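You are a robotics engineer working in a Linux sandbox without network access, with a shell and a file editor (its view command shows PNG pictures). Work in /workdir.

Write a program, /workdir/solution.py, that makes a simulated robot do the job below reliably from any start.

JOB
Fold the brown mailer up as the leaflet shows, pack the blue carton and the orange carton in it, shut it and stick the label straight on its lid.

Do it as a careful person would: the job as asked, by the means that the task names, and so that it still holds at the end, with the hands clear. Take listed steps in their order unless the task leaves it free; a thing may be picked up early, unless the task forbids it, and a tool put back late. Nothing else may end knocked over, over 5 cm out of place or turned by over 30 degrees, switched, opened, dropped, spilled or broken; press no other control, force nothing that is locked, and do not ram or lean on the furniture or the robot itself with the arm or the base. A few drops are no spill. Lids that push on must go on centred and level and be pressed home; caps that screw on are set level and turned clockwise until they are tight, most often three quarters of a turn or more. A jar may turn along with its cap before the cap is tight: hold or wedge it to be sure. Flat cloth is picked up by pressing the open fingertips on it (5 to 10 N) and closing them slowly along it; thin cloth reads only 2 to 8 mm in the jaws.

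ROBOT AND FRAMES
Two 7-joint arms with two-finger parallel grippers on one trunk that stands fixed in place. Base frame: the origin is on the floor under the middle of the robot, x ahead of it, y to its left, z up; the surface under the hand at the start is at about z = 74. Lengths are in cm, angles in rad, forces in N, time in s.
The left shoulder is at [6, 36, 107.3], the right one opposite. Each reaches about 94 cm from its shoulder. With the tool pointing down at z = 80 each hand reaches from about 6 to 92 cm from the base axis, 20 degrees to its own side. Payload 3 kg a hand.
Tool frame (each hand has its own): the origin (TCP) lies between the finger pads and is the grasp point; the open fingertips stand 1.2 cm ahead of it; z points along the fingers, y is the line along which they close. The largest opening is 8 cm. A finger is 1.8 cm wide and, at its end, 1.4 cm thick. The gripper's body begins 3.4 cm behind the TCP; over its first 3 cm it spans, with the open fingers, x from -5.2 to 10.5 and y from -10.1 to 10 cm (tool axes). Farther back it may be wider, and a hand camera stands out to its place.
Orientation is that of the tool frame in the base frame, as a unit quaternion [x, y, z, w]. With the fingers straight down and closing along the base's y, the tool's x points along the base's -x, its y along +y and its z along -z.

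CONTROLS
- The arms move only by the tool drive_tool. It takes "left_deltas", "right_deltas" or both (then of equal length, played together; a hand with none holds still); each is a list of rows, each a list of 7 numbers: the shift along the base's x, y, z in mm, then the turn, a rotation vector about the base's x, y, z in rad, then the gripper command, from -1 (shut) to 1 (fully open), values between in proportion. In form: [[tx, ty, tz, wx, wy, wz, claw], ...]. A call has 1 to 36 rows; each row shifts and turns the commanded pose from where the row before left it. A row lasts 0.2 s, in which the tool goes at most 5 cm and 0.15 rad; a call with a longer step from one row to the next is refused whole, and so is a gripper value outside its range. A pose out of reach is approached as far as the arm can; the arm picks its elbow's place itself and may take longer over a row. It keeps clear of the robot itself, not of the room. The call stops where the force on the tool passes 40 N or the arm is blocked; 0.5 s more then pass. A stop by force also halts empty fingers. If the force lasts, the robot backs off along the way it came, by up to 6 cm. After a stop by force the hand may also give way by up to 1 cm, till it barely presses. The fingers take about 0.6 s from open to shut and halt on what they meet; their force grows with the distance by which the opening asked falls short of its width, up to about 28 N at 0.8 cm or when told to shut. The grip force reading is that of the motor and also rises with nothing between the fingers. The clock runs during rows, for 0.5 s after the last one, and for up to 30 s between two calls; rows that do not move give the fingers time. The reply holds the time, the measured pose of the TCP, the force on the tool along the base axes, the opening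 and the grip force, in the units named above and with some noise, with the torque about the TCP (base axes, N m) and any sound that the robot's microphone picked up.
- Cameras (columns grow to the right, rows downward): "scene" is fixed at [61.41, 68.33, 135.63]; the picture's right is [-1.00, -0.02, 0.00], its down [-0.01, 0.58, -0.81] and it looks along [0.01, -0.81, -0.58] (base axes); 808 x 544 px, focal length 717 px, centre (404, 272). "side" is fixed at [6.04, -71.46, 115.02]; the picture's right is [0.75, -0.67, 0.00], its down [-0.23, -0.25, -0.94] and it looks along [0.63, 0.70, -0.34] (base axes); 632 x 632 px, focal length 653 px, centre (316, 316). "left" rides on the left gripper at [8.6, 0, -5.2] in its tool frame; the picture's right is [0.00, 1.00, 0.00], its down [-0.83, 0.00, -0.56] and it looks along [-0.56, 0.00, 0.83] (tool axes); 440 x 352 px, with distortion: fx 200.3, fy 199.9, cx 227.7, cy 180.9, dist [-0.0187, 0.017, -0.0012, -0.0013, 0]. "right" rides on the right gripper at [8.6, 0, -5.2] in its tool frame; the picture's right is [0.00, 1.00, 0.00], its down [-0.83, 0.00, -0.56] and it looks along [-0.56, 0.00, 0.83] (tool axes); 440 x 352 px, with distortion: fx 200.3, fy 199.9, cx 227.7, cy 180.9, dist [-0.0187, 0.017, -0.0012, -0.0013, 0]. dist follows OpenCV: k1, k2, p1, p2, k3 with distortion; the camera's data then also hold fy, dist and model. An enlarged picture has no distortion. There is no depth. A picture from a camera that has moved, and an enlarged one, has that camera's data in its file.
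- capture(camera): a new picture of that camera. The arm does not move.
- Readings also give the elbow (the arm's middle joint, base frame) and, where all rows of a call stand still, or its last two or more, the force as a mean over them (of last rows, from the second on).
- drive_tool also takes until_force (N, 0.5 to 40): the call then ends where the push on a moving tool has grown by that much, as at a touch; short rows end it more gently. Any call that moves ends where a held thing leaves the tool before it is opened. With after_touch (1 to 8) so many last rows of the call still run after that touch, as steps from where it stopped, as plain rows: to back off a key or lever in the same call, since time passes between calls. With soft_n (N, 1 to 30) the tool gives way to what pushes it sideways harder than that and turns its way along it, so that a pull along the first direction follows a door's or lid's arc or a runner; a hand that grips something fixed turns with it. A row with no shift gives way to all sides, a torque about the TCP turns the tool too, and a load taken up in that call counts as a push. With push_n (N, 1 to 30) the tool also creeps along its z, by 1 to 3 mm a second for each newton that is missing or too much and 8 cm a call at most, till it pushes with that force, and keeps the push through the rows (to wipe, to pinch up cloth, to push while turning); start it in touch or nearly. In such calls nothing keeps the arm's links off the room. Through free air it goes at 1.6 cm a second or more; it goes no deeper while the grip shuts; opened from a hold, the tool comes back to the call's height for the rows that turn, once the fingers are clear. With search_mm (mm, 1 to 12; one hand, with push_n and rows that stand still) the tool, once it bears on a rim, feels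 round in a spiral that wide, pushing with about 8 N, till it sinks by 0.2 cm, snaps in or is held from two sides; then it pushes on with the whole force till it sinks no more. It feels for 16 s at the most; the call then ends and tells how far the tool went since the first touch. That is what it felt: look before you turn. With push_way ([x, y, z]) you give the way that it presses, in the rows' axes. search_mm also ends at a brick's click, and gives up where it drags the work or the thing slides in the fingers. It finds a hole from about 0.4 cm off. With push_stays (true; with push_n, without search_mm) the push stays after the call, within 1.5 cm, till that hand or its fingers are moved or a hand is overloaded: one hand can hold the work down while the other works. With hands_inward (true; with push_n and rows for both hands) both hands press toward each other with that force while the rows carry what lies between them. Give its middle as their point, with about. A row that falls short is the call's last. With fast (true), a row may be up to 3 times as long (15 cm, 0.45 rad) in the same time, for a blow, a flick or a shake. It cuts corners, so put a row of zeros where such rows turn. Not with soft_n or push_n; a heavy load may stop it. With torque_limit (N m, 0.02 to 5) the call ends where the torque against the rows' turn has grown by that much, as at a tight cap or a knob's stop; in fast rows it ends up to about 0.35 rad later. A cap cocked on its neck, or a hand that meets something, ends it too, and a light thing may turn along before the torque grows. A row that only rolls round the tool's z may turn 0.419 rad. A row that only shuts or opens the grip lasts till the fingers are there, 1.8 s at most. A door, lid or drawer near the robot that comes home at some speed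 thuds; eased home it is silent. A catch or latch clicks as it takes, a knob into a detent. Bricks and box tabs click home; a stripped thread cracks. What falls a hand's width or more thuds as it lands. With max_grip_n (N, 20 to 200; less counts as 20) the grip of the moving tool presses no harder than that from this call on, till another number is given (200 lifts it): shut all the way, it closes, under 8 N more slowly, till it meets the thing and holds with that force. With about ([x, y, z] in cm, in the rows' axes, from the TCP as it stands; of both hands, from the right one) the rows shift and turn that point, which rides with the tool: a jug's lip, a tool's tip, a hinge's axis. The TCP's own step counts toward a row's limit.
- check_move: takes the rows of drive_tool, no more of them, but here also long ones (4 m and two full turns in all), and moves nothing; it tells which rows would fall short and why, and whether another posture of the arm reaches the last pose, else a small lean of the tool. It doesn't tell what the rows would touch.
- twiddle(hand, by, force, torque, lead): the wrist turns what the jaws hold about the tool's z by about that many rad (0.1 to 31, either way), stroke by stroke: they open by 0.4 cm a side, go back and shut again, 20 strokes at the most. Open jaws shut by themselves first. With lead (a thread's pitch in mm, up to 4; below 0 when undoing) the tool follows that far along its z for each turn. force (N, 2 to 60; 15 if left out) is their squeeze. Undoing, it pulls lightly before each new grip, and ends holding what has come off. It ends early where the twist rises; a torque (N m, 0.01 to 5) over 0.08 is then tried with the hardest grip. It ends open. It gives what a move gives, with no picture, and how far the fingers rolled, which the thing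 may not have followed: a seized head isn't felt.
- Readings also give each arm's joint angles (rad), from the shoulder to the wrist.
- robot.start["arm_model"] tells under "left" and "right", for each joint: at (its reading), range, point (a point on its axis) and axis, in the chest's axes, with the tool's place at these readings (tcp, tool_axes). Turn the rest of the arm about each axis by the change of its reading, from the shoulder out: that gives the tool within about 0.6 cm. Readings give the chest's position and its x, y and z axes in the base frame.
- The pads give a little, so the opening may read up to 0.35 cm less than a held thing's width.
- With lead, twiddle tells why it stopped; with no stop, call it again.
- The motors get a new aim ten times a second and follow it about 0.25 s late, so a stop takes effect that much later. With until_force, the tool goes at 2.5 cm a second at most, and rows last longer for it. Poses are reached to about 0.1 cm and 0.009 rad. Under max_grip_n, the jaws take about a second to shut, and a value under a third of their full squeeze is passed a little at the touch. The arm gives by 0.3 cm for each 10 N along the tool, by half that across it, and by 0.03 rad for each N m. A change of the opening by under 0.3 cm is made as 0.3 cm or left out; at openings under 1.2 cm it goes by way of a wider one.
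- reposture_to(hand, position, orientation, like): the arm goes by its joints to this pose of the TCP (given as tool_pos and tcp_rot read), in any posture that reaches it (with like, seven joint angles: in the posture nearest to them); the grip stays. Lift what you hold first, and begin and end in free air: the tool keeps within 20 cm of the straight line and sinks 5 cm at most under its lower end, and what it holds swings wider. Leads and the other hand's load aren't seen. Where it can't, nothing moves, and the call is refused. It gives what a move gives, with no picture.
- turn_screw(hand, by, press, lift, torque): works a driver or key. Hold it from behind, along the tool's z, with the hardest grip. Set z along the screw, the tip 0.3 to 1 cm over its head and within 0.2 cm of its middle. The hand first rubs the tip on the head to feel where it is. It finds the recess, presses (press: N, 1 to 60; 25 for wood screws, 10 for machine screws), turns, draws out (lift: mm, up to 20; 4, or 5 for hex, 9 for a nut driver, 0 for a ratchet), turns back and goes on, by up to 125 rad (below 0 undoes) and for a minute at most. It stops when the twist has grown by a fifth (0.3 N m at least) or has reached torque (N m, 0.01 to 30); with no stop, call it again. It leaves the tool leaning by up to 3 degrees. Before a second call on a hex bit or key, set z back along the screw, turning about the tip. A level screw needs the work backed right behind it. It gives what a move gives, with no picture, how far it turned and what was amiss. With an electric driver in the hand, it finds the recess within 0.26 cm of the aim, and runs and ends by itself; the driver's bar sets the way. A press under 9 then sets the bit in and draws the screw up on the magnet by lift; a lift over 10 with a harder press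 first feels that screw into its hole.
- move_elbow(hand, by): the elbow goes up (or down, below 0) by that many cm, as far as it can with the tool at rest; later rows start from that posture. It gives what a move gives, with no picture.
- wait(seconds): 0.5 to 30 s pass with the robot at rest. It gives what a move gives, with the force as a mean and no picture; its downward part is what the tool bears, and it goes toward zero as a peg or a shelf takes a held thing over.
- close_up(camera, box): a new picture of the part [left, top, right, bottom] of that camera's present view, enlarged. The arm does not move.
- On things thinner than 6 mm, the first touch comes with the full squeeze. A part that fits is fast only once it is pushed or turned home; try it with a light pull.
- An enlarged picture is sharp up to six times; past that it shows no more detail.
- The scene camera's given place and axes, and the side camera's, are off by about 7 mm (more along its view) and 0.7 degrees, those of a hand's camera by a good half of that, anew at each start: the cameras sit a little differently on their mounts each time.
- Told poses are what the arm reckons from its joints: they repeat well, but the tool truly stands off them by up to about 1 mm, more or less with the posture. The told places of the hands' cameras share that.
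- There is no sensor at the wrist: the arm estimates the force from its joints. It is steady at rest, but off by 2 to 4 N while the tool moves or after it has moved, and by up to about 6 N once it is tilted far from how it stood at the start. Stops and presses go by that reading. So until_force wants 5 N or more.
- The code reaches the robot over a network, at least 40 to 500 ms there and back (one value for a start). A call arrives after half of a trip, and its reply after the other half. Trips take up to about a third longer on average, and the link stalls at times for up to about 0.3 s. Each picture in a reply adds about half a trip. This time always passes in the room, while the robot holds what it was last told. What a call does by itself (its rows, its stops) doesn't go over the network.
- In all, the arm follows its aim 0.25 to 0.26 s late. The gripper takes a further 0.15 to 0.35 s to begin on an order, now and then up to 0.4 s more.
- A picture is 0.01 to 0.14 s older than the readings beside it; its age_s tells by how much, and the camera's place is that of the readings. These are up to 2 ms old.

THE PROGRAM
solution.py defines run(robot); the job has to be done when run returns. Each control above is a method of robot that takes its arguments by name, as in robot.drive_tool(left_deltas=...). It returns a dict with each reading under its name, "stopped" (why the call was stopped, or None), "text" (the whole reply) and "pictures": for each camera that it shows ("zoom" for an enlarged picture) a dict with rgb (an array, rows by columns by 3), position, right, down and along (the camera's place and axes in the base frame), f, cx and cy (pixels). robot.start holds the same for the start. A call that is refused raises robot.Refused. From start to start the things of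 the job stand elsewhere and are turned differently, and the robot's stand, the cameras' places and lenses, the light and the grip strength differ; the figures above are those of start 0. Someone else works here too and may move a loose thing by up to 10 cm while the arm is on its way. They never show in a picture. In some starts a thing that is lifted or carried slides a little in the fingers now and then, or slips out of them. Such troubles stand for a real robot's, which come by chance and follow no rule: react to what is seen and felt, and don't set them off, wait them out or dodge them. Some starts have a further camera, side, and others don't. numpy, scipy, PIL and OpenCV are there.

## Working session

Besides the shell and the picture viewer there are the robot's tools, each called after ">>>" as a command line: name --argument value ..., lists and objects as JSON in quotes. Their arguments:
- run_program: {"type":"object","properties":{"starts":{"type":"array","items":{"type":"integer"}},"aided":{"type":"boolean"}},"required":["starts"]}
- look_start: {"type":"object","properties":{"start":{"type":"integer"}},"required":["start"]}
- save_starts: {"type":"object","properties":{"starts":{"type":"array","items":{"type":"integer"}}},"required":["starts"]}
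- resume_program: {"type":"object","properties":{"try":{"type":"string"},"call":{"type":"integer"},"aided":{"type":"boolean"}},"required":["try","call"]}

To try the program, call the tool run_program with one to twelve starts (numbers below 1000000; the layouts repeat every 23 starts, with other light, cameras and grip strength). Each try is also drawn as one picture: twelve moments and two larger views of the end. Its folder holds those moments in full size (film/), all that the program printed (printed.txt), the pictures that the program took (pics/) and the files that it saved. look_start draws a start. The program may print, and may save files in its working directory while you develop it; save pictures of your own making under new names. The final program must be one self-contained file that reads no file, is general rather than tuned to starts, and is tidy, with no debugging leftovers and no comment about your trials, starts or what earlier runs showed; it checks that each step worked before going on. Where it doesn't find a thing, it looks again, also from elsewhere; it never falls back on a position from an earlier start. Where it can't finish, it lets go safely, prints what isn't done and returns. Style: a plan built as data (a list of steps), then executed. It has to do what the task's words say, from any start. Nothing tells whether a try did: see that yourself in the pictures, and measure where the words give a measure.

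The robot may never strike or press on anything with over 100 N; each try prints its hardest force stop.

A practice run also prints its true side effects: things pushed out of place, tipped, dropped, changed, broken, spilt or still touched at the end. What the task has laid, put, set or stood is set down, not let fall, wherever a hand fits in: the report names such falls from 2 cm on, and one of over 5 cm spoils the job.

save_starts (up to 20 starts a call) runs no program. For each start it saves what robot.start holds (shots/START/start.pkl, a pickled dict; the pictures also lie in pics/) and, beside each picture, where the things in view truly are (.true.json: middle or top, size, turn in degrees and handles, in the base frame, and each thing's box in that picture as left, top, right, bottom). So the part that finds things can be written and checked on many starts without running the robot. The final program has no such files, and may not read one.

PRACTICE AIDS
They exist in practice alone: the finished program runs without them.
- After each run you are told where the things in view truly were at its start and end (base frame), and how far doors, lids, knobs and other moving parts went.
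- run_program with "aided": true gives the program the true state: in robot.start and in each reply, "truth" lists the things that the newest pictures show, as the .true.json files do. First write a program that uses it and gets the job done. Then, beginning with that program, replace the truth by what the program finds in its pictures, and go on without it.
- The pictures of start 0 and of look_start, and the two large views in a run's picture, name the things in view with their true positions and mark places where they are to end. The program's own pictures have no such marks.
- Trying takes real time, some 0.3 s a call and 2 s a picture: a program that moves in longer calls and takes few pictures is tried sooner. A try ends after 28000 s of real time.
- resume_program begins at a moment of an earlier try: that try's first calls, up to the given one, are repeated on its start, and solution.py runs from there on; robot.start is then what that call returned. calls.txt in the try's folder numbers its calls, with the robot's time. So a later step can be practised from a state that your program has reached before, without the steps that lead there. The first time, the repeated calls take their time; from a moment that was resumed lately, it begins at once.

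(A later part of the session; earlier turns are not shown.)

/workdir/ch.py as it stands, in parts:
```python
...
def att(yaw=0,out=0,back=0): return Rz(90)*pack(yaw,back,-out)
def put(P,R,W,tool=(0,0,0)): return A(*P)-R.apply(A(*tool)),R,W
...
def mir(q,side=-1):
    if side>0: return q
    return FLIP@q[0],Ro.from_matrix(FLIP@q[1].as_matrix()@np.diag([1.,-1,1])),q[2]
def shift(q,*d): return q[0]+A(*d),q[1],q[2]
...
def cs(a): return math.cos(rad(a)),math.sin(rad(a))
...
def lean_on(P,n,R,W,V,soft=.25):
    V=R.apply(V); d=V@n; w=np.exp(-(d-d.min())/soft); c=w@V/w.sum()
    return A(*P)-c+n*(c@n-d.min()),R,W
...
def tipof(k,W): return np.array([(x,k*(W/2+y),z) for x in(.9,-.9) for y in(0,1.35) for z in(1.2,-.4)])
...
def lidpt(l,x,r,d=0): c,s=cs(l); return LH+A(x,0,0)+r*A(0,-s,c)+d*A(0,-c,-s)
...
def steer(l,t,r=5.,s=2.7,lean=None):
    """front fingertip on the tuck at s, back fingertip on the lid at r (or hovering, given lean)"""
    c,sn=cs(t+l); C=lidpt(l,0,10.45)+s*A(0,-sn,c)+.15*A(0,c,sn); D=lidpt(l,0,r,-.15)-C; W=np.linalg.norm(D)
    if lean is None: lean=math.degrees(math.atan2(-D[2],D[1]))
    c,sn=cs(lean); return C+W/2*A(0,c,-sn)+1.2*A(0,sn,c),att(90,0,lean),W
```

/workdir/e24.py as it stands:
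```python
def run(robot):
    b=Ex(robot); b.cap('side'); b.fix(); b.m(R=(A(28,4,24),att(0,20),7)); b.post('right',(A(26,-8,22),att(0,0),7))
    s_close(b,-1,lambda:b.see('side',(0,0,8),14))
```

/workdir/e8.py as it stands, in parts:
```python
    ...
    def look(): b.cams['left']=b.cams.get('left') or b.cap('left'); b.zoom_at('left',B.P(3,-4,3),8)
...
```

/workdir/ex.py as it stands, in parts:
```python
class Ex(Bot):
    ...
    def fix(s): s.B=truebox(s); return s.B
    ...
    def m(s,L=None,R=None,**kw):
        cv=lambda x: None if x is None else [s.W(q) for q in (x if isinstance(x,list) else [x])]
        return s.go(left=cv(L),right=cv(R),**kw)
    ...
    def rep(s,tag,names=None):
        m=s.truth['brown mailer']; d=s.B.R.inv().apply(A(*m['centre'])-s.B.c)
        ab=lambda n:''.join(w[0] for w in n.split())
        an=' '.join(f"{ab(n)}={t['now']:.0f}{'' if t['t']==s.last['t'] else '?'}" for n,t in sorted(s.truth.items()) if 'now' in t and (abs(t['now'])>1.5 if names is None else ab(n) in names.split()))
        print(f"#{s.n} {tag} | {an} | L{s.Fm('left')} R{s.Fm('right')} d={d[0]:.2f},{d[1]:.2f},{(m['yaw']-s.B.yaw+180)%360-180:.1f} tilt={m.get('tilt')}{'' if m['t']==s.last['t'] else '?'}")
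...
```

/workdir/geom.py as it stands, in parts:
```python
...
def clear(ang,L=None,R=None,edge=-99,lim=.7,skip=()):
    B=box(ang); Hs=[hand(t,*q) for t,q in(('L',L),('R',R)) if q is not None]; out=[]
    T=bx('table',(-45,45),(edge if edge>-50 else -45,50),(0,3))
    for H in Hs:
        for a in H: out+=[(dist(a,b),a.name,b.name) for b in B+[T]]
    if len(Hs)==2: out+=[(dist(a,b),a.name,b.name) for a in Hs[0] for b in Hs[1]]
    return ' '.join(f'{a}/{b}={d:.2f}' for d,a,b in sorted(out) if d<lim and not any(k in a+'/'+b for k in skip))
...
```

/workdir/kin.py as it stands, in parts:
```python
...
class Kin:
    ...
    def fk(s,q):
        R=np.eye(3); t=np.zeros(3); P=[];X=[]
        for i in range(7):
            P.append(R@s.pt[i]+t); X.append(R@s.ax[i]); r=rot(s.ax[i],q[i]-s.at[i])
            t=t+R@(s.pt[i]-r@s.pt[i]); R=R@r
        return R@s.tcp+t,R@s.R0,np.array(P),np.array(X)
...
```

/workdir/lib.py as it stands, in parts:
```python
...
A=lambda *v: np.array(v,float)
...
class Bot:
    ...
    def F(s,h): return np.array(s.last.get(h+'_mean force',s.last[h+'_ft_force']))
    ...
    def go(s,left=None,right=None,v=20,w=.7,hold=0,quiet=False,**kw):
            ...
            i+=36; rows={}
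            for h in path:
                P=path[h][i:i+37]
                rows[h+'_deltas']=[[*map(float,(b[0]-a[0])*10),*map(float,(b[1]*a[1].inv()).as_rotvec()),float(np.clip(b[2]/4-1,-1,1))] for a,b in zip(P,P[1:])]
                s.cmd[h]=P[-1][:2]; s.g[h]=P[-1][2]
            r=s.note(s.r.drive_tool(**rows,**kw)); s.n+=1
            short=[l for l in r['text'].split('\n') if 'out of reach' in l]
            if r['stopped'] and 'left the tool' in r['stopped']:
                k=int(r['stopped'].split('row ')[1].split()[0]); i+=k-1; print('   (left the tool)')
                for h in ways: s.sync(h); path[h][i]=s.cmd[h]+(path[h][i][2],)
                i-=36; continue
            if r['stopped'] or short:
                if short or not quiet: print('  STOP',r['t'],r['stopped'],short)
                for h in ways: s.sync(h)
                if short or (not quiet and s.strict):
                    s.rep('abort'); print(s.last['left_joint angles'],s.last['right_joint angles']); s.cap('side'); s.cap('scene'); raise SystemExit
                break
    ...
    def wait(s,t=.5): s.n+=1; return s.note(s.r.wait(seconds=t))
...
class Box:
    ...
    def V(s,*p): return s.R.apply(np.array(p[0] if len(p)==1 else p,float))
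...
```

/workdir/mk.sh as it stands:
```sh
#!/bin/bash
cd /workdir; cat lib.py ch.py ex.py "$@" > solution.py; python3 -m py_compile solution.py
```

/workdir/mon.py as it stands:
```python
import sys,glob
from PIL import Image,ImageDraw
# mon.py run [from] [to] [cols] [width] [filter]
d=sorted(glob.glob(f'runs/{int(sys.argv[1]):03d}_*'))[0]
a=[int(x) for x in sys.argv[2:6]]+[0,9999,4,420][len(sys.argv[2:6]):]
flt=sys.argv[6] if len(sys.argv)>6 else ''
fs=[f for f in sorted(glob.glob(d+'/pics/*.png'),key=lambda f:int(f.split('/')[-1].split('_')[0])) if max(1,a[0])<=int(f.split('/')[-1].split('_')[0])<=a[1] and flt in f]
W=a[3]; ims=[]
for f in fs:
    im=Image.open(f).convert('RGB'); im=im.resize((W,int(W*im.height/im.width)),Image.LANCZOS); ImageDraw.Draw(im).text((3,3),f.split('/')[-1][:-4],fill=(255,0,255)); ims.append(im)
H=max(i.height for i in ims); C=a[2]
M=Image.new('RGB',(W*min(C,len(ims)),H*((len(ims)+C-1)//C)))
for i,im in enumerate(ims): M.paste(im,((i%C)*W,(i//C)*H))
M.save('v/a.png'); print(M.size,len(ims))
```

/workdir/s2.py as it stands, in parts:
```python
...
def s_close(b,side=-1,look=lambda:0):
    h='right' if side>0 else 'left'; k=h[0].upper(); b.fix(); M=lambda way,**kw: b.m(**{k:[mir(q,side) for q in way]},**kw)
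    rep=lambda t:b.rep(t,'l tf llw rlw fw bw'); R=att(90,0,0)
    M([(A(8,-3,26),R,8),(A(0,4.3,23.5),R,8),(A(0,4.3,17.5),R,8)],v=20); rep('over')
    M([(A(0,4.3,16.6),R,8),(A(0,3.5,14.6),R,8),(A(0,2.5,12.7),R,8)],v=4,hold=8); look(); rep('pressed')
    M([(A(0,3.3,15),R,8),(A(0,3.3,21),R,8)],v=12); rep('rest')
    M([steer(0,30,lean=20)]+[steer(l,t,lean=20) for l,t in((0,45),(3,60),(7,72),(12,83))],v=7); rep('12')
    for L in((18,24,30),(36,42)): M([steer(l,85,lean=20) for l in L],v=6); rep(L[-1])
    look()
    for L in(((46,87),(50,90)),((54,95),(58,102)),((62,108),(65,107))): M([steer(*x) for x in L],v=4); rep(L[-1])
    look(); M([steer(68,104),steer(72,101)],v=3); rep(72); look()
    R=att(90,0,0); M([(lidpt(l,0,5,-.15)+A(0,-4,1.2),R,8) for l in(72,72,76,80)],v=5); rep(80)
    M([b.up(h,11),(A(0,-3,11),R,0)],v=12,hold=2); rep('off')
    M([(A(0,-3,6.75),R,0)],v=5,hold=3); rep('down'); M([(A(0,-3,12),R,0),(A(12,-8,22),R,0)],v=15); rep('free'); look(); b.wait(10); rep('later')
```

>>> resume_program --try "060_start2" --call 207 --aided true

```text
start 2: the program crashed; ended at 525 s after 21 calls; force stops 0; side effects: pk mailer lid is still touched; pk mailer flap is still touched; picture: runs/061_start2/film.png
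truly, at the start (base frame, cm): brown mailer middle [58.9, -1.4, 74.1], turned -84.0 degrees; blue carton middle [77.7, -18.1, 75.1], turned 65.0 degrees; brown mailer inside top [59.3, -1.3, 74.3], turned -84.0 degrees; orange carton middle [58.6, -36.2, 75.1], turned 85.0 degrees; label middle [63.8, 31.1, 81.5], turned -115.0 degrees; brown mailer right front ear middle [52.2, -13.0, 74.1], turned to -0.0 degrees (shut 90.0, open 0.0); brown mailer right inner wall middle [60.7, -18.7, 74.1], turned to 0.0 degrees (shut 90.0, open 0.0); brown mailer right wall top middle [60.4, -15.8, 74.1], turned to 0.0 degrees (shut 90.0, open 0.0); brown mailer right outer wall middle [60.1, -12.8, 74.1], turned to -0.0 degrees (shut 90.0, open 0.0); label feeder middle [67.9, 29.1, 77.7], turned -115.0 degrees; brown mailer front wall middle [50.9, -2.2, 74.1], turned to 0.0 degrees (shut 90.0, open 0.0); brown mailer right back ear middle [67.9, -11.3, 74.1], turned to 0.0 degrees (shut 90.0, open 0.0); brown mailer left inner wall middle [57.0, 15.9, 74.1], turned to 0.0 degrees (shut 90.0, open 0.0); brown mailer back wall middle [66.9, -0.5, 74.1], turned to -0.0 degrees (shut 90.0, open 0.0); brown mailer left wall top middle [57.3, 13.0, 74.1], turned to 0.0 degrees (shut 90.0, open 0.0); brown mailer left back ear middle [65.6, 10.3, 74.1], turned to 0.0 degrees (shut 90.0, open 0.0)
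truly, at the end (base frame, cm): brown mailer middle [54.6, 2.7, 74.1], turned 66.0 degrees; blue carton middle [51.8, -1.1, 75.4], turned -116.0 degrees; brown mailer inside top [54.3, 2.8, 74.3], turned 66.0 degrees; orange carton middle [54.4, 5.8, 75.4], turned -115.0 degrees; label middle [63.8, 31.1, 81.5], turned -115.0 degrees; brown mailer lid middle [51.7, 4.0, 84.3], turned to 22.3 degrees (shut 90.0, open 0.0); brown mailer tuck flap middle [55.7, 2.2, 89.0], turned to 68.4 degrees (shut 90.0, open 0.0); brown mailer right lid wing middle [56.6, 10.4, 83.6], turned to 85.0 degrees (shut 90.0, open 0.0); brown mailer left lid wing middle [50.1, -4.0, 83.6], turned to 84.9 degrees (shut 90.0, open 0.0); brown mailer back wall middle [49.7, 4.8, 76.8], turned to 91.2 degrees (shut 90.0, open 0.0); brown mailer right wall top middle [58.1, 10.4, 79.5], turned to 78.3 degrees (shut 90.0, open 0.0); brown mailer left wall top middle [51.1, -5.1, 79.5], turned to 90.3 degrees (shut 90.0, open 0.0); brown mailer front wall middle [59.6, 0.4, 76.8], turned to 89.7 degrees (shut 90.0, open 0.0); brown mailer right inner wall middle [57.9, 10.1, 77.0], turned to 100.8 degrees (shut 90.0, open 0.0); brown mailer left inner wall middle [51.3, -4.8, 76.8], turned to 88.9 degrees (shut 90.0, open 0.0); brown mailer right outer wall middle [58.2, 10.7, 76.8], turned to 89.6 degrees (shut 90.0, open 0.0)
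truly, parts that move: brown mailer right front ear turns from 90 (shut) to 0 (open) degrees: -0 at the start, -0 to -0 on the way, -0 at the end; brown mailer right inner wall turns from 90 (shut) to 0 (open) degrees: 0 at the start, 0 to 100.8 on the way, 100.8 at the end; brown mailer right wall top turns from 90 (shut) to 0 (open) degrees: 0 at the start, 0 to 79.2 on the way, 78.3 at the end; brown mailer right outer wall turns from 90 (shut) to 0 (open) degrees: -0 at the start, -0 to 89.6 on the way, 89.6 at the end; brown mailer front wall turns from 90 (shut) to 0 (open) degrees: 0 at the start, 0 to 89.7 on the way, 89.7 at the end; brown mailer right back ear turns from 90 (shut) to 0 (open) degrees: 0 at the start, 0 to 89.5 on the way, 89.5 at the end; brown mailer left inner wall turns from 90 (shut) to 0 (open) degrees: 0 at the start, 0 to 88.9 on the way, 88.9 at the end; brown mailer back wall turns from 90 (shut) to 0 (open) degrees: -0 at the start, -0 to 91.5 on the way, 91.2 at the end
 -0.9  1.1] d=0.00,0.00,0.0 tilt=0
#7 pressed | bw=90 fw=90 llw=85 l=1 rlw=85 tf=89 | L[-0.3 -1.6  3.4] R[-0.9 -0.7  1. ] d=0.00,0.10,0.0 tilt=2
#8 rest | bw=90 fw=90 llw=85 l=0 rlw=85 tf=48 | L[-1.1 -0.2 -0.7] R[-0.9 -0.6  0.7] d=0.00,0.10,0.0 tilt=0
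#9 12 | bw=90 fw=90 llw=85 l=-1 rlw=85 tf=48 | L[-0.7 -1.5 -0.6] R[-0.9 -0.1  1.5] d=0.00,0.10,0.0 tilt=0
#10 30 | bw=92 fw=90 llw=85 l=10 rlw=85 tf=50 | L[-0.7  0.2  1. ] R[-0.9 -0.2  0.9] d=-0.00,-0.30,0.0 tilt=0
#11 42 | bw=92 fw=90 llw=85 l=17 rlw=85 tf=51 | L[-1.9  6.1 12.4] R[-0.6 -0.1  1. ] d=-0.00,-0.70,0.0 tilt=0
#13 (50, 90) | bw=92 fw=90 llw=85 l=24 rlw=85 tf=54 | L[-4.1  4.7 20.7] R[-0.8 -0.1  0.8] d=-0.00,-0.70,0.0 tilt=0
#14 (58, 102) | bw=91 fw=90 llw=85 l=33 rlw=85 tf=57 | L[-6.6 -3.8 27. ] R[-0.2 -0.2  0.4] d=-0.00,-0.70,0.0 tilt=0
#15 (65, 107) | bw=91 fw=90 llw=87 l=46 rlw=87 tf=57 | L[-6.3 -2.7 26.4] R[-0.3 -0.3  0.4] d=0.10,-0.70,0.0 tilt=5
#17 72 | bw=90 fw=90 llw=88 l=52 rlw=88 tf=56 | L[-5.5 -2.  26.8] R[-0.4 -0.3  0.5] d=0.10,-0.70,0.0 tilt=4
#19 80 | bw=92 fw=90 llw=88 l=50 rlw=88 tf=49 | L[-4.9  7.1 26.9] R[ 0.3 -0.3  0.6] d=0.10,-0.60,0.0 tilt=0
   (left the tool)
Traceback (most recent call last):
  File "solution.py", line 346, in run
    s_close(b,-1,lambda:b.see('side',(0,0,8),14))
    ~~~~~~~^^^^^^^^^^^^^^^^^^^^^^^^^^^^^^^^^^^^^^
  File "solution.py", line 342, in s_close
    M([b.up(h,11),(A(0,-3,11),R,0)],v=12,hold=2); rep('off')
    ~^^^^^^^^^^^^^^^^^^^^^^^^^^^^^^^^^^^^^^^^^^^
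  File "solution.py", line 331, in <lambda>
    h='right' if side>0 else 'left'; k=h[0].upper(); b.fix(); M=lambda way,**kw: b.m(**{k:[mir(q,side) for q in way]},**kw)
                                                                                 ~~~^^^^^^^^^^^^^^^^^^^^^^^^^^^^^^^^^^^^^^^
  File "solution.py", line 211, in m
    return s.go(left=cv(L),right=cv(R),**kw)
           ~~~~^^^^^^^^^^^^^^^^^^^^^^^^^^^^^
  File "solution.py", line 65, in go
    r=s.note(s.r.drive_tool(**rows,**kw)); s.n+=1
             ~~~~~~~~~~~~~~^^^^^^^^^^^^^
Refused: row 1 steps farther than a row can; nothing moved
```

```bash
cd /workdir; python3 - <<'E'
s=open('s2.py').read()
s=s.replace("M([(A(0,3.3,15),R,8),(A(0,3.3,21),R,8)],v=12)","M([(A(0,3.3,15),R,8),(A(0,4.3,22.5),R,8)],v=12)")
s=s.replace("M([steer(0,30,lean=20)]+[steer(l,t,lean=20) for l,t in((0,45),","M([shift(steer(0,45,lean=20),0,.5,4.2)]+[steer(l,t,lean=20) for l,t in((0,45),")
s=s.replace("rep=lambda t:b.rep(t,'l tf llw rlw fw bw');","rep=lambda t:(b.rep(t,'l tf llw rlw fw bw'),np.linalg.norm(b.F(h))>22 and t!='down' and (look(),exit()));")
open('s2.py','w').write(s)
s=open('lib.py').read()
s=s.replace("i+=k-1; print('   (left the tool)')","i+=max(0,k-2); print('   (left the tool)')")
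open('lib.py','w').write(s)
E
./mk.sh s1.py s2.py e24.py
```

```text
(no output)
```

>>> resume_program --try "060_start2" --call 207 --aided true

```text
start 2: the program ran to its end; ended at 546 s after 25 calls; force stops 0; side effects: none; picture: runs/062_start2/film.png
truly, at the start (base frame, cm): brown mailer middle [58.9, -1.4, 74.1], turned -84.0 degrees; blue carton middle [77.7, -18.1, 75.1], turned 65.0 degrees; brown mailer inside top [59.3, -1.3, 74.3], turned -84.0 degrees; orange carton middle [58.6, -36.2, 75.1], turned 85.0 degrees; label middle [63.8, 31.1, 81.5], turned -115.0 degrees; brown mailer right front ear middle [52.2, -13.0, 74.1], turned to -0.0 degrees (shut 90.0, open 0.0); brown mailer right inner wall middle [60.7, -18.7, 74.1], turned to 0.0 degrees (shut 90.0, open 0.0); brown mailer right wall top middle [60.4, -15.8, 74.1], turned to 0.0 degrees (shut 90.0, open 0.0); brown mailer right outer wall middle [60.1, -12.8, 74.1], turned to -0.0 degrees (shut 90.0, open 0.0); label feeder middle [67.9, 29.1, 77.7], turned -115.0 degrees; brown mailer front wall middle [50.9, -2.2, 74.1], turned to 0.0 degrees (shut 90.0, open 0.0); brown mailer right back ear middle [67.9, -11.3, 74.1], turned to 0.0 degrees (shut 90.0, open 0.0); brown mailer left inner wall middle [57.0, 15.9, 74.1], turned to 0.0 degrees (shut 90.0, open 0.0); brown mailer back wall middle [66.9, -0.5, 74.1], turned to -0.0 degrees (shut 90.0, open 0.0); brown mailer left wall top middle [57.3, 13.0, 74.1], turned to 0.0 degrees (shut 90.0, open 0.0); brown mailer left back ear middle [65.6, 10.3, 74.1], turned to 0.0 degrees (shut 90.0, open 0.0)
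truly, at the end (base frame, cm): brown mailer middle [58.7, 3.8, 74.1], turned -87.0 degrees; blue carton middle [58.8, 8.5, 75.4], turned 92.0 degrees; brown mailer inside top [59.1, 3.8, 74.3], turned -87.0 degrees; orange carton middle [59.8, 1.2, 75.4], turned 93.0 degrees; label middle [63.8, 31.1, 81.5], turned -115.0 degrees; brown mailer tuck flap middle [53.6, 3.5, 86.1], turned to 39.7 degrees (shut 90.0, open 0.0); brown mailer left lid wing middle [58.3, 11.5, 81.4], turned to 87.5 degrees (shut 90.0, open 0.0); brown mailer left wall top middle [58.3, 12.3, 79.5], turned to 90.4 degrees (shut 90.0, open 0.0); brown mailer lid middle [60.0, 3.8, 82.8], turned to 49.5 degrees (shut 90.0, open 0.0); brown mailer left outer wall middle [58.3, 12.6, 76.8], turned to 89.5 degrees (shut 90.0, open 0.0); brown mailer front wall middle [53.4, 3.5, 76.8], turned to 90.3 degrees (shut 90.0, open 0.0); brown mailer right lid wing middle [59.1, -4.0, 81.4], turned to 87.5 degrees (shut 90.0, open 0.0); brown mailer right wall top middle [59.2, -4.8, 79.5], turned to 78.7 degrees (shut 90.0, open 0.0); brown mailer back wall middle [64.1, 4.0, 76.8], turned to 91.2 degrees (shut 90.0, open 0.0); brown mailer right outer wall middle [59.2, -5.1, 76.8], turned to 89.6 degrees (shut 90.0, open 0.0); brown mailer right inner wall middle [59.2, -4.4, 77.0], turned to 100.4 degrees (shut 90.0, open 0.0)
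truly, parts that move: brown mailer right front ear turns from 90 (shut) to 0 (open) degrees: -0 at the start, -0 to -0 on the way, -0 at the end; brown mailer right inner wall turns from 90 (shut) to 0 (open) degrees: 0 at the start, 0 to 100.4 on the way, 100.4 at the end; brown mailer right wall top turns from 90 (shut) to 0 (open) degrees: 0 at the start, 0 to 78.8 on the way, 78.7 at the end; brown mailer right outer wall turns from 90 (shut) to 0 (open) degrees: -0 at the start, -0 to 89.6 on the way, 89.6 at the end; brown mailer front wall turns from 90 (shut) to 0 (open) degrees: 0 at the start, 0 to 90.3 on the way, 90.3 at the end; brown mailer right back ear turns from 90 (shut) to 0 (open) degrees: 0 at the start, 0 to 89.5 on the way, 89.5 at the end; brown mailer left inner wall turns from 90 (shut) to 0 (open) degrees: 0 at the start, 0 to 88.8 on the way, 88.8 at the end; brown mailer back wall turns from 90 (shut) to 0 (open) degrees: -0 at the start, -0 to 91.5 on the way, 91.2 at the end
   post 1.7s [0.29 0.2  0.   1.95 0.   1.   0.29] [ 0.36 -0.11 -0.08  2.52 -0.01  0.73  0.3 ] [10.6, -34.89, 139.59] None
#4 over | bw=91 fw=90 llw=85 l=1 rlw=85 tf=28 | L[ 0.1  0.3 -0.4] R[-1.  -0.9  0.7] d=0.00,0.00,0.0 tilt=0
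#7 pressed | bw=90 fw=90 llw=85 l=1 rlw=85 tf=89 | L[ 0.1 -1.4  2.6] R[-0.8 -0.8  0.2] d=0.00,0.10,0.0 tilt=2
#8 rest | bw=90 fw=90? llw=85 l=-0 rlw=85 tf=48 | L[-0.9  0.5 -0.4] R[-1.  -0.7  0.2] d=0.00,0.00,0.0 tilt=0
#9 12 | bw=91 fw=90 llw=85 l=11 rlw=85 tf=80 | L[-1.6 -1.4  2.4] R[-0.3 -1.3  1. ] d=0.00,0.10,0.0 tilt=0
#10 30 | bw=92 fw=90 llw=85 l=29 rlw=85 tf=83 | L[-0.8 -2.   2.7] R[ 0.1 -1.   0.5] d=0.00,0.10,0.0 tilt=0
#11 42 | bw=91 fw=90 llw=86 l=41 rlw=87 tf=82 | L[ 0.2 -2.6  1.7] R[ 0.1 -0.8  0.6] d=0.00,0.10,0.0 tilt=0
#13 (50, 90) | bw=91 fw=90 llw=88 l=49 rlw=88 tf=85 | L[ 0.1 -3.3  2.2] R[ 0.1 -0.8  0.7] d=0.10,0.20,0.0 tilt=0
#14 (58, 102) | bw=91 fw=90 llw=88 l=58 rlw=88 tf=89 | L[-0.7 -2.   3.3] R[-0.  -0.7  0.9] d=0.00,0.60,0.0 tilt=0
#15 (65, 107) | bw=91 fw=90 llw=88 l=66 rlw=88 tf=89 | L[ 0.1 -0.5  2.2] R[ 0.3 -1.   0.9] d=0.10,0.80,0.0 tilt=0
#17 72 | bw=91 fw=90 llw=88 l=73 rlw=88 tf=81 | L[0.2 0.7 2.9] R[ 0.5 -0.9  0.9] d=0.00,1.00,0.0 tilt=0
#19 80 | bw=91? fw=90 llw=88 l=80 rlw=88 tf=50 | L[-0.5  2.7  2.6] R[-0.  -0.8  1.2] d=0.00,1.40,0.0 tilt=0
#21 off | bw=91 fw=90 llw=88 l=64 rlw=88 tf=50 | L[ 0.  -1.   1.6] R[-0.  -0.5  0.7] d=-0.80,1.00,3.0 tilt=0
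#22 down | bw=91 fw=90 llw=89 l=87 rlw=89 tf=36 | L[-2.4 -2.5  9.5] R[-0.2 -0.5  0.9] d=-0.90,1.10,3.0 tilt=0
#23 free | bw=91 fw=90 llw=88 l=50 rlw=88 tf=40 | L[ 0.3 -1.2  0. ] R[-0.2 -0.5 -0.5] d=-0.90,1.10,3.0 tilt=0
#25 later | bw=91 fw=90 llw=88 l=50 rlw=88 tf=40 | L[ 0.5 -0.8  0.1] R[-0.  -0.7 -0.3] d=-0.90,1.10,3.0 tilt=0
```

```bash
cd /workdir
cat >> ch.py <<'E'
def guide(l,t,s=2.7,x=2):
    """closed fingertips on the tuck's outer face"""
    c,sn=cs(t+l); return put(lidpt(l,x,10.45)+s*A(0,-sn,c)+.15*A(0,c,sn),att(0),0,(-.9,0,1.2))
def backstop(): R=att(180,6,20); return lean_on(A(1,5.55,2.6),Y,R,8,np.vstack([tipof(1,8),tipof(-1,8)]),.05)
E
cat >> s2.py <<'E'
def s_close(b,side=-1,look=lambda:0):
    h,o=('right','left')[::side]; k,j=h[0].upper(),o[0].upper(); b.fix()
    M=lambda way=None,hw=None,**kw: b.m(**{k:way and [mir(q,side) for q in way],j:hw and [mir(q,-side) for q in hw]},**kw)
    rep=lambda t:(b.rep(t,'l tf llw rlw fw bw'),np.linalg.norm(b.F(h))>22 and t!='down' and (look(),exit())); R=att(90,0,0)
    M([(A(8,-3,26),R,8),(A(0,4.3,23.5),R,8),(A(0,4.3,17.5),R,8)],v=20); rep('over')
    M([(A(0,4.3,16.6),R,8),(A(0,3.5,14.6),R,8),(A(0,2.5,12.7),R,8)],v=4,hold=8); rep('pressed')
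    M([(A(0,3.3,15),R,8),(A(0,4.3,22.5),R,8)],v=12); rep('rest'); S=backstop()
    M([shift(guide(0,45),0,.5,3.8)],[shift(S,20,0,14)],v=15)
    M([guide(l,t) for l,t in((0,45),(3,60),(7,72),(12,80))],v=7); rep('12')
    M([guide(l,80) for l in(18,24,30,36,42,48)],v=6); rep(48)
    M(hw=[shift(S,8,2,8),shift(S,0,2,1),S],v=12); rep('stop'); look()
    for L in(((52,88),(55,96),(58,103)),((62,108),(65,107))): M([guide(*x) for x in L],v=4); rep(L[-1])
    look(); M([guide(68,104),guide(72,101)],v=3); rep(72); look()
    M([shift(guide(72,101),0,-1.2,0)],v=3,hold=3); rep('eased')
    M([shift(guide(72,101),0,-1.5,6)],[shift(S,0,2,1),shift(S,8,2,10),shift(S,20,0,14)],v=12); rep('off'); R=att(0)
    M([(A(0,-3.5,12),R,0),(A(0,-3.5,6.75),R,0)],v=5,hold=3); rep('down'); M([(A(0,-3.5,12),R,0),(A(12,-8,22),R,0)],v=15); rep('free'); look(); b.wait(10); rep('later')
E
cat > t7.py <<'E'
exec(open('lib.py').read()); exec(open('ch.py').read()); from geom import clear,draw,save
B=dict(fw=90,bw=90,rfe=90,rbe=90,lfe=90,lbe=90,row=90,rwt=90,riw=90,low=90,lwt=90,liw=90,rlw=90,llw=90)
print(backstop()[0])
for l,t in((0,45),(12,83),(30,80),(48,80),(58,103),(65,107),(72,101)):
    q=mir(guide(l,t)); print(l,t,q[0],clear(dict(B,l=l,tf=t),q,backstop() if l>40 else None,lim=1.))
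E
python3 t7.py; ./mk.sh s1.py s2.py e24.py
```

```text
[-3.4   6.9   3.88]
0 45 [-2.    2.72 19.1 ] Ltip+/tf=-0.35 Ltip-/tf=-0.35 Lshin+/tf=0.35 Lshin-/tf=0.35
12 83 [-2.   -0.36 16.77] Ltip+/tf=0.00 Ltip-/tf=0.00
30 80 [-2.   -3.29 14.9 ] Ltip+/tf=-0.00 Ltip-/tf=-0.00
48 80 [-2.   -5.47 12.08] Rtip+/bw=-0.02 Ltip+/tf=0.00 Ltip-/tf=0.00 Rtip-/bw=0.15 Rtip-/low=0.18 Rtip-/lbe=0.35 Rtip-/liw=0.56 Rshin+/bw=0.59 Rtip-/llw=0.74 Rshin-/bw=0.78 Rshin-/low=0.80 Rshin+/l=0.80 Rtip-/lwt=0.85 Rtip-/l=0.85 Rshin-/l=0.86 Rshin-/lbe=0.98
58 103 [-2.   -5.36  9.66] Rtip+/bw=-0.02 Ltip+/tf=0.00 Ltip-/tf=0.00 Rtip-/bw=0.15 Rtip-/low=0.18 Rtip-/lbe=0.35 Rtip-/liw=0.56 Lshin+/tf=0.59 Lshin-/tf=0.59 Rshin+/bw=0.59 Rshin-/bw=0.78 Rshin-/low=0.80 Lshin-/l=0.84 Lshin+/l=0.84 Rtip-/lwt=0.85 Rtip-/llw=0.85 Rshin+/l=0.89 Rshin-/l=0.89 Rtip-/l=0.92 Ltip+/l=0.94 Ltip-/l=0.94 Lroot-/l=0.95 Lroot+/l=0.95 Rshin-/lbe=0.98
65 107 [-2.   -5.48  8.39] Rtip+/bw=-0.02 Ltip+/tf=-0.00 Ltip-/tf=-0.00 Rtip-/bw=0.15 Rtip-/low=0.18 Lshin+/tf=0.25 Lshin-/tf=0.25 Rtip-/lbe=0.35 Lshin-/l=0.36 Lshin+/l=0.36 Rtip-/liw=0.56 Rshin+/bw=0.59 Ltip+/l=0.72 Ltip-/l=0.72 Lroot+/l=0.76 Lroot-/l=0.76 Rshin-/bw=0.78 Rshin-/low=0.80 Rtip-/lwt=0.85 Rshin-/l=0.91 Lroot+/tf=0.93 Lroot-/tf=0.93 Rtip-/llw=0.94 Rtip-/l=0.96 Rshin-/lbe=0.98
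72 101 [-2.  -5.9  7.2] Rtip+/bw=-0.02 Ltip+/tf=0.00 Ltip-/tf=0.00 Rtip-/bw=0.15 Rtip-/low=0.18 Lshin+/tf=0.22 Lshin-/tf=0.22 Lshin-/l=0.34 Lshin+/l=0.34 Rtip-/lbe=0.35 Rtip-/liw=0.56 Ltip+/fw=0.57 Ltip-/fw=0.57 Rshin+/bw=0.59 Ltip+/l=0.72 Ltip-/l=0.72 Lroot+/l=0.75 Lroot-/l=0.75 Rshin-/bw=0.78 Rshin-/low=0.80 Rtip-/lwt=0.85 Lroot+/tf=0.92 Lroot-/tf=0.92 Rtip-/l=0.96 Rshin-/l=0.97 Rshin-/lbe=0.98
```

>>> resume_program --try "060_start2" --call 207 --aided true

```text
start 2: the program ran to its end; ended at 518 s after 12 calls; force stops 0; side effects: pk mailer flap is still touched; picture: runs/063_start2/film.png
truly, at the start (base frame, cm): brown mailer middle [58.9, -1.4, 74.1], turned -84.0 degrees; blue carton middle [77.7, -18.1, 75.1], turned 65.0 degrees; brown mailer inside top [59.3, -1.3, 74.3], turned -84.0 degrees; orange carton middle [58.6, -36.2, 75.1], turned 85.0 degrees; label middle [63.8, 31.1, 81.5], turned -115.0 degrees; brown mailer right front ear middle [52.2, -13.0, 74.1], turned to -0.0 degrees (shut 90.0, open 0.0); brown mailer right inner wall middle [60.7, -18.7, 74.1], turned to 0.0 degrees (shut 90.0, open 0.0); brown mailer right wall top middle [60.4, -15.8, 74.1], turned to 0.0 degrees (shut 90.0, open 0.0); brown mailer right outer wall middle [60.1, -12.8, 74.1], turned to -0.0 degrees (shut 90.0, open 0.0); label feeder middle [67.9, 29.1, 77.7], turned -115.0 degrees; brown mailer front wall middle [50.9, -2.2, 74.1], turned to 0.0 degrees (shut 90.0, open 0.0); brown mailer right back ear middle [67.9, -11.3, 74.1], turned to 0.0 degrees (shut 90.0, open 0.0); brown mailer left inner wall middle [57.0, 15.9, 74.1], turned to 0.0 degrees (shut 90.0, open 0.0); brown mailer back wall middle [66.9, -0.5,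 74.1], turned to -0.0 degrees (shut 90.0, open 0.0); brown mailer left wall top middle [57.3, 13.0, 74.1], turned to 0.0 degrees (shut 90.0, open 0.0); brown mailer left back ear middle [65.6, 10.3, 74.1], turned to 0.0 degrees (shut 90.0, open 0.0)
truly, at the end (base frame, cm): brown mailer middle [57.7, 2.8, 74.1], turned -90.0 degrees; blue carton middle [58.2, 7.2, 75.4], turned 90.0 degrees; brown mailer inside top [58.1, 2.8, 74.3], turned -90.0 degrees; orange carton middle [58.8, 0.4, 75.4], turned 90.0 degrees; label middle [63.8, 31.1, 81.5], turned -115.0 degrees; brown mailer tuck flap middle [53.7, 2.9, 85.4], turned to 81.1 degrees (shut 90.0, open 0.0); brown mailer back wall middle [63.0, 2.8, 76.8], turned to 91.4 degrees (shut 90.0, open 0.0); brown mailer lid middle [59.2, 2.8, 83.1], turned to 43.9 degrees (shut 90.0, open 0.0); brown mailer left lid wing middle [57.8, 10.6, 81.8], turned to 87.0 degrees (shut 90.0, open 0.0); brown mailer front wall middle [52.3, 2.9, 76.8], turned to 89.7 degrees (shut 90.0, open 0.0); brown mailer left wall top middle [57.7, 11.4, 79.5], turned to 90.4 degrees (shut 90.0, open 0.0); brown mailer left outer wall middle [57.7, 11.7, 76.8], turned to 89.5 degrees (shut 90.0, open 0.0); brown mailer right lid wing middle [57.8, -4.9, 81.8], turned to 87.1 degrees (shut 90.0, open 0.0); brown mailer right wall top middle [57.7, -5.7, 79.5], turned to 78.8 degrees (shut 90.0, open 0.0); brown mailer right inner wall middle [57.7, -5.3, 77.0], turned to 100.3 degrees (shut 90.0, open 0.0); brown mailer right outer wall middle [57.7, -6.0, 76.8], turned to 89.6 degrees (shut 90.0, open 0.0)
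truly, parts that move: brown mailer right front ear turns from 90 (shut) to 0 (open) degrees: -0 at the start, -0 to -0 on the way, -0 at the end; brown mailer right inner wall turns from 90 (shut) to 0 (open) degrees: 0 at the start, 0 to 100.3 on the way, 100.3 at the end; brown mailer right wall top turns from 90 (shut) to 0 (open) degrees: 0 at the start, 0 to 78.8 on the way, 78.8 at the end; brown mailer right outer wall turns from 90 (shut) to 0 (open) degrees: -0 at the start, -0 to 89.6 on the way, 89.6 at the end; brown mailer front wall turns from 90 (shut) to 0 (open) degrees: 0 at the start, 0 to 89.7 on the way, 89.7 at the end; brown mailer right back ear turns from 90 (shut) to 0 (open) degrees: 0 at the start, 0 to 0 on the way, 0 at the end; brown mailer left inner wall turns from 90 (shut) to 0 (open) degrees: 0 at the start, 0 to 88.8 on the way, 88.8 at the end; brown mailer back wall turns from 90 (shut) to 0 (open) degrees: -0 at the start, -0 to 91.4 on the way, 91.4 at the end
   post 1.8s [0.29 0.2  0.   1.95 0.   1.   0.29] [ 0.36 -0.11 -0.08  2.51 -0.01  0.74  0.3 ] [10.7, -34.89, 139.59] None
#4 over | bw=91 fw=90 llw=85 l=1 rlw=85 tf=28 | L[-0.1 -0.5  0.7] R[-0.7 -0.3  0.8] d=0.00,0.00,0.0 tilt=0
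#5 pressed | bw=90 fw=90 llw=85 l=1 rlw=85 tf=89 | L[-0.3 -1.2  2.6] R[-0.7 -0.1  0.7] d=0.00,0.00,0.0 tilt=2
#6 rest | bw=90 fw=90 llw=85 l=-0 rlw=85 tf=47 | L[-0.3  0.1 -0.7] R[-0.9 -0.2  0.4] d=0.00,0.00,0.0 tilt=0
#8 12 | bw=90 fw=90 llw=85 l=10 rlw=85 tf=80 | L[-0.9  0.3  2.7] R[-1.1 -0.4 -0.9] d=0.00,0.00,0.0 tilt=0
#9 48 | bw=91 fw=90 llw=87 l=44 rlw=87 tf=82 | L[-0.6 -1.1  3.4] R[-1.3 -0.6 -0.9] d=0.00,0.00,0.0 tilt=0
  STOP 517.2 None ['right hand out of reach, approached as far as the arm can: row 12 (row 12: the arm would meet the other arm; short by 2.2 cm and 0.0 rad)']
#10 abort | bw=91 fw=90 liw=89 llw=87 low=90 lwt=90 l=44 riw=100 rlw=87 row=90? rwt=79 tf=81 | L[ 1.4 -1.9  2.9] R[-0.7 -0.7  0.3] d=0.10,0.10,0.0 tilt=0
[0.447, 0.349, 0.145, 2.203, -0.087, 0.597, 0.653] [0.101, 1.485, 1.126, 0.813, -0.86, 1.484, -2.358]
```

```bash
cd /workdir; cat > arms.py <<'E'
import numpy as np
from kin import Kin
KN={h:Kin(h) for h in('left','right')}
def caps(h,q):
    """capsules: name, a, b, radius"""
    tp,R,P,X=KN[h].fk(np.array(q,float)); S,E,W,J=P[1],P[3],P[5],P[6]; z=R[:,2]; f=X[4]*np.sign(X[4]@(W-E))
    return [('upper',S,E,6.5),('fore',W-38.4*f,W,5.5),('wrist',W,J,5.),('flange',J-3*z,tp-11*z,4.6)],(S,E,W,J,X)
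def segd(a,b,c,d,n=25):
    t=np.linspace(0,1,n)[:,None]; U=a+(b-a)*t; V=c+(d-c)*t; return np.linalg.norm(U[:,None]-V[None],axis=2).min()
def armarm(ql,qr): return sorted((round(segd(a[1],a[2],b[1],b[2]),1),a[0],b[0]) for a in caps('left',ql)[0] for b in caps('right',qr)[0])[:3]
if __name__=='__main__':
    np.set_printoptions(precision=2,suppress=True,linewidth=200)
    ql=[0.447,0.349,0.145,2.203,-0.087,0.597,0.653]; qr=[0.101,1.485,1.126,0.813,-0.86,1.484,-2.358]
    for h,q in(('left',ql),('right',qr)):
        tp,R,P,X=KN[h].fk(np.array(q)); print(tp,'\n',np.c_[P,X])
    print(armarm(ql,qr))
    print(caps('right',[0.311,0.986,-0.096,1.295,0.122,0.845,0.611])[0][1])
E
python3 arms.py; python3 mon.py 63 260 999 2 600
```

```text
[51.96  4.9  86.28] 
 [[  6.    36.02 107.29   0.     0.    -1.  ]
 [  6.    36.02 107.29   0.43   0.9    0.  ]
 [ 15.75  31.35 136.98  -0.31   0.15  -0.94]
 [ 22.14  26.96 134.19   0.55   0.83  -0.05]
 [ 45.03  10.24 106.99  -0.44   0.34   0.83]
 [ 45.03  10.24 106.99   0.61   0.79  -0.  ]
 [ 51.99   4.89  96.28   0.    -0.     1.  ]]
[66.55  6.33 78.89] 
 [[  6.   -35.98 107.29   0.     0.     1.  ]
 [  6.   -35.98 107.29  -0.1    0.99   0.  ]
 [ 37.33 -32.8  110.     0.99   0.1    0.09]
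 [ 36.87 -25.37 106.46  -0.12   0.42   0.9 ]
 [ 67.77  -2.08  99.72   0.64   0.72  -0.25]
 [ 67.77  -2.08  99.72  -0.65   0.69   0.32]
 [ 70.01   5.32  88.22  -0.35   0.1   -0.93]]
[(np.float64(16.5), 'flange', 'fore'), (np.float64(17.1), 'flange', 'wrist'), (np.float64(17.1), 'wrist', 'fore')]
('fore', array([ 40.7 , -25.43, 124.14]), array([ 69.41, -19.92,  99.25]), 5.5)
(1200, 1200) 4
```

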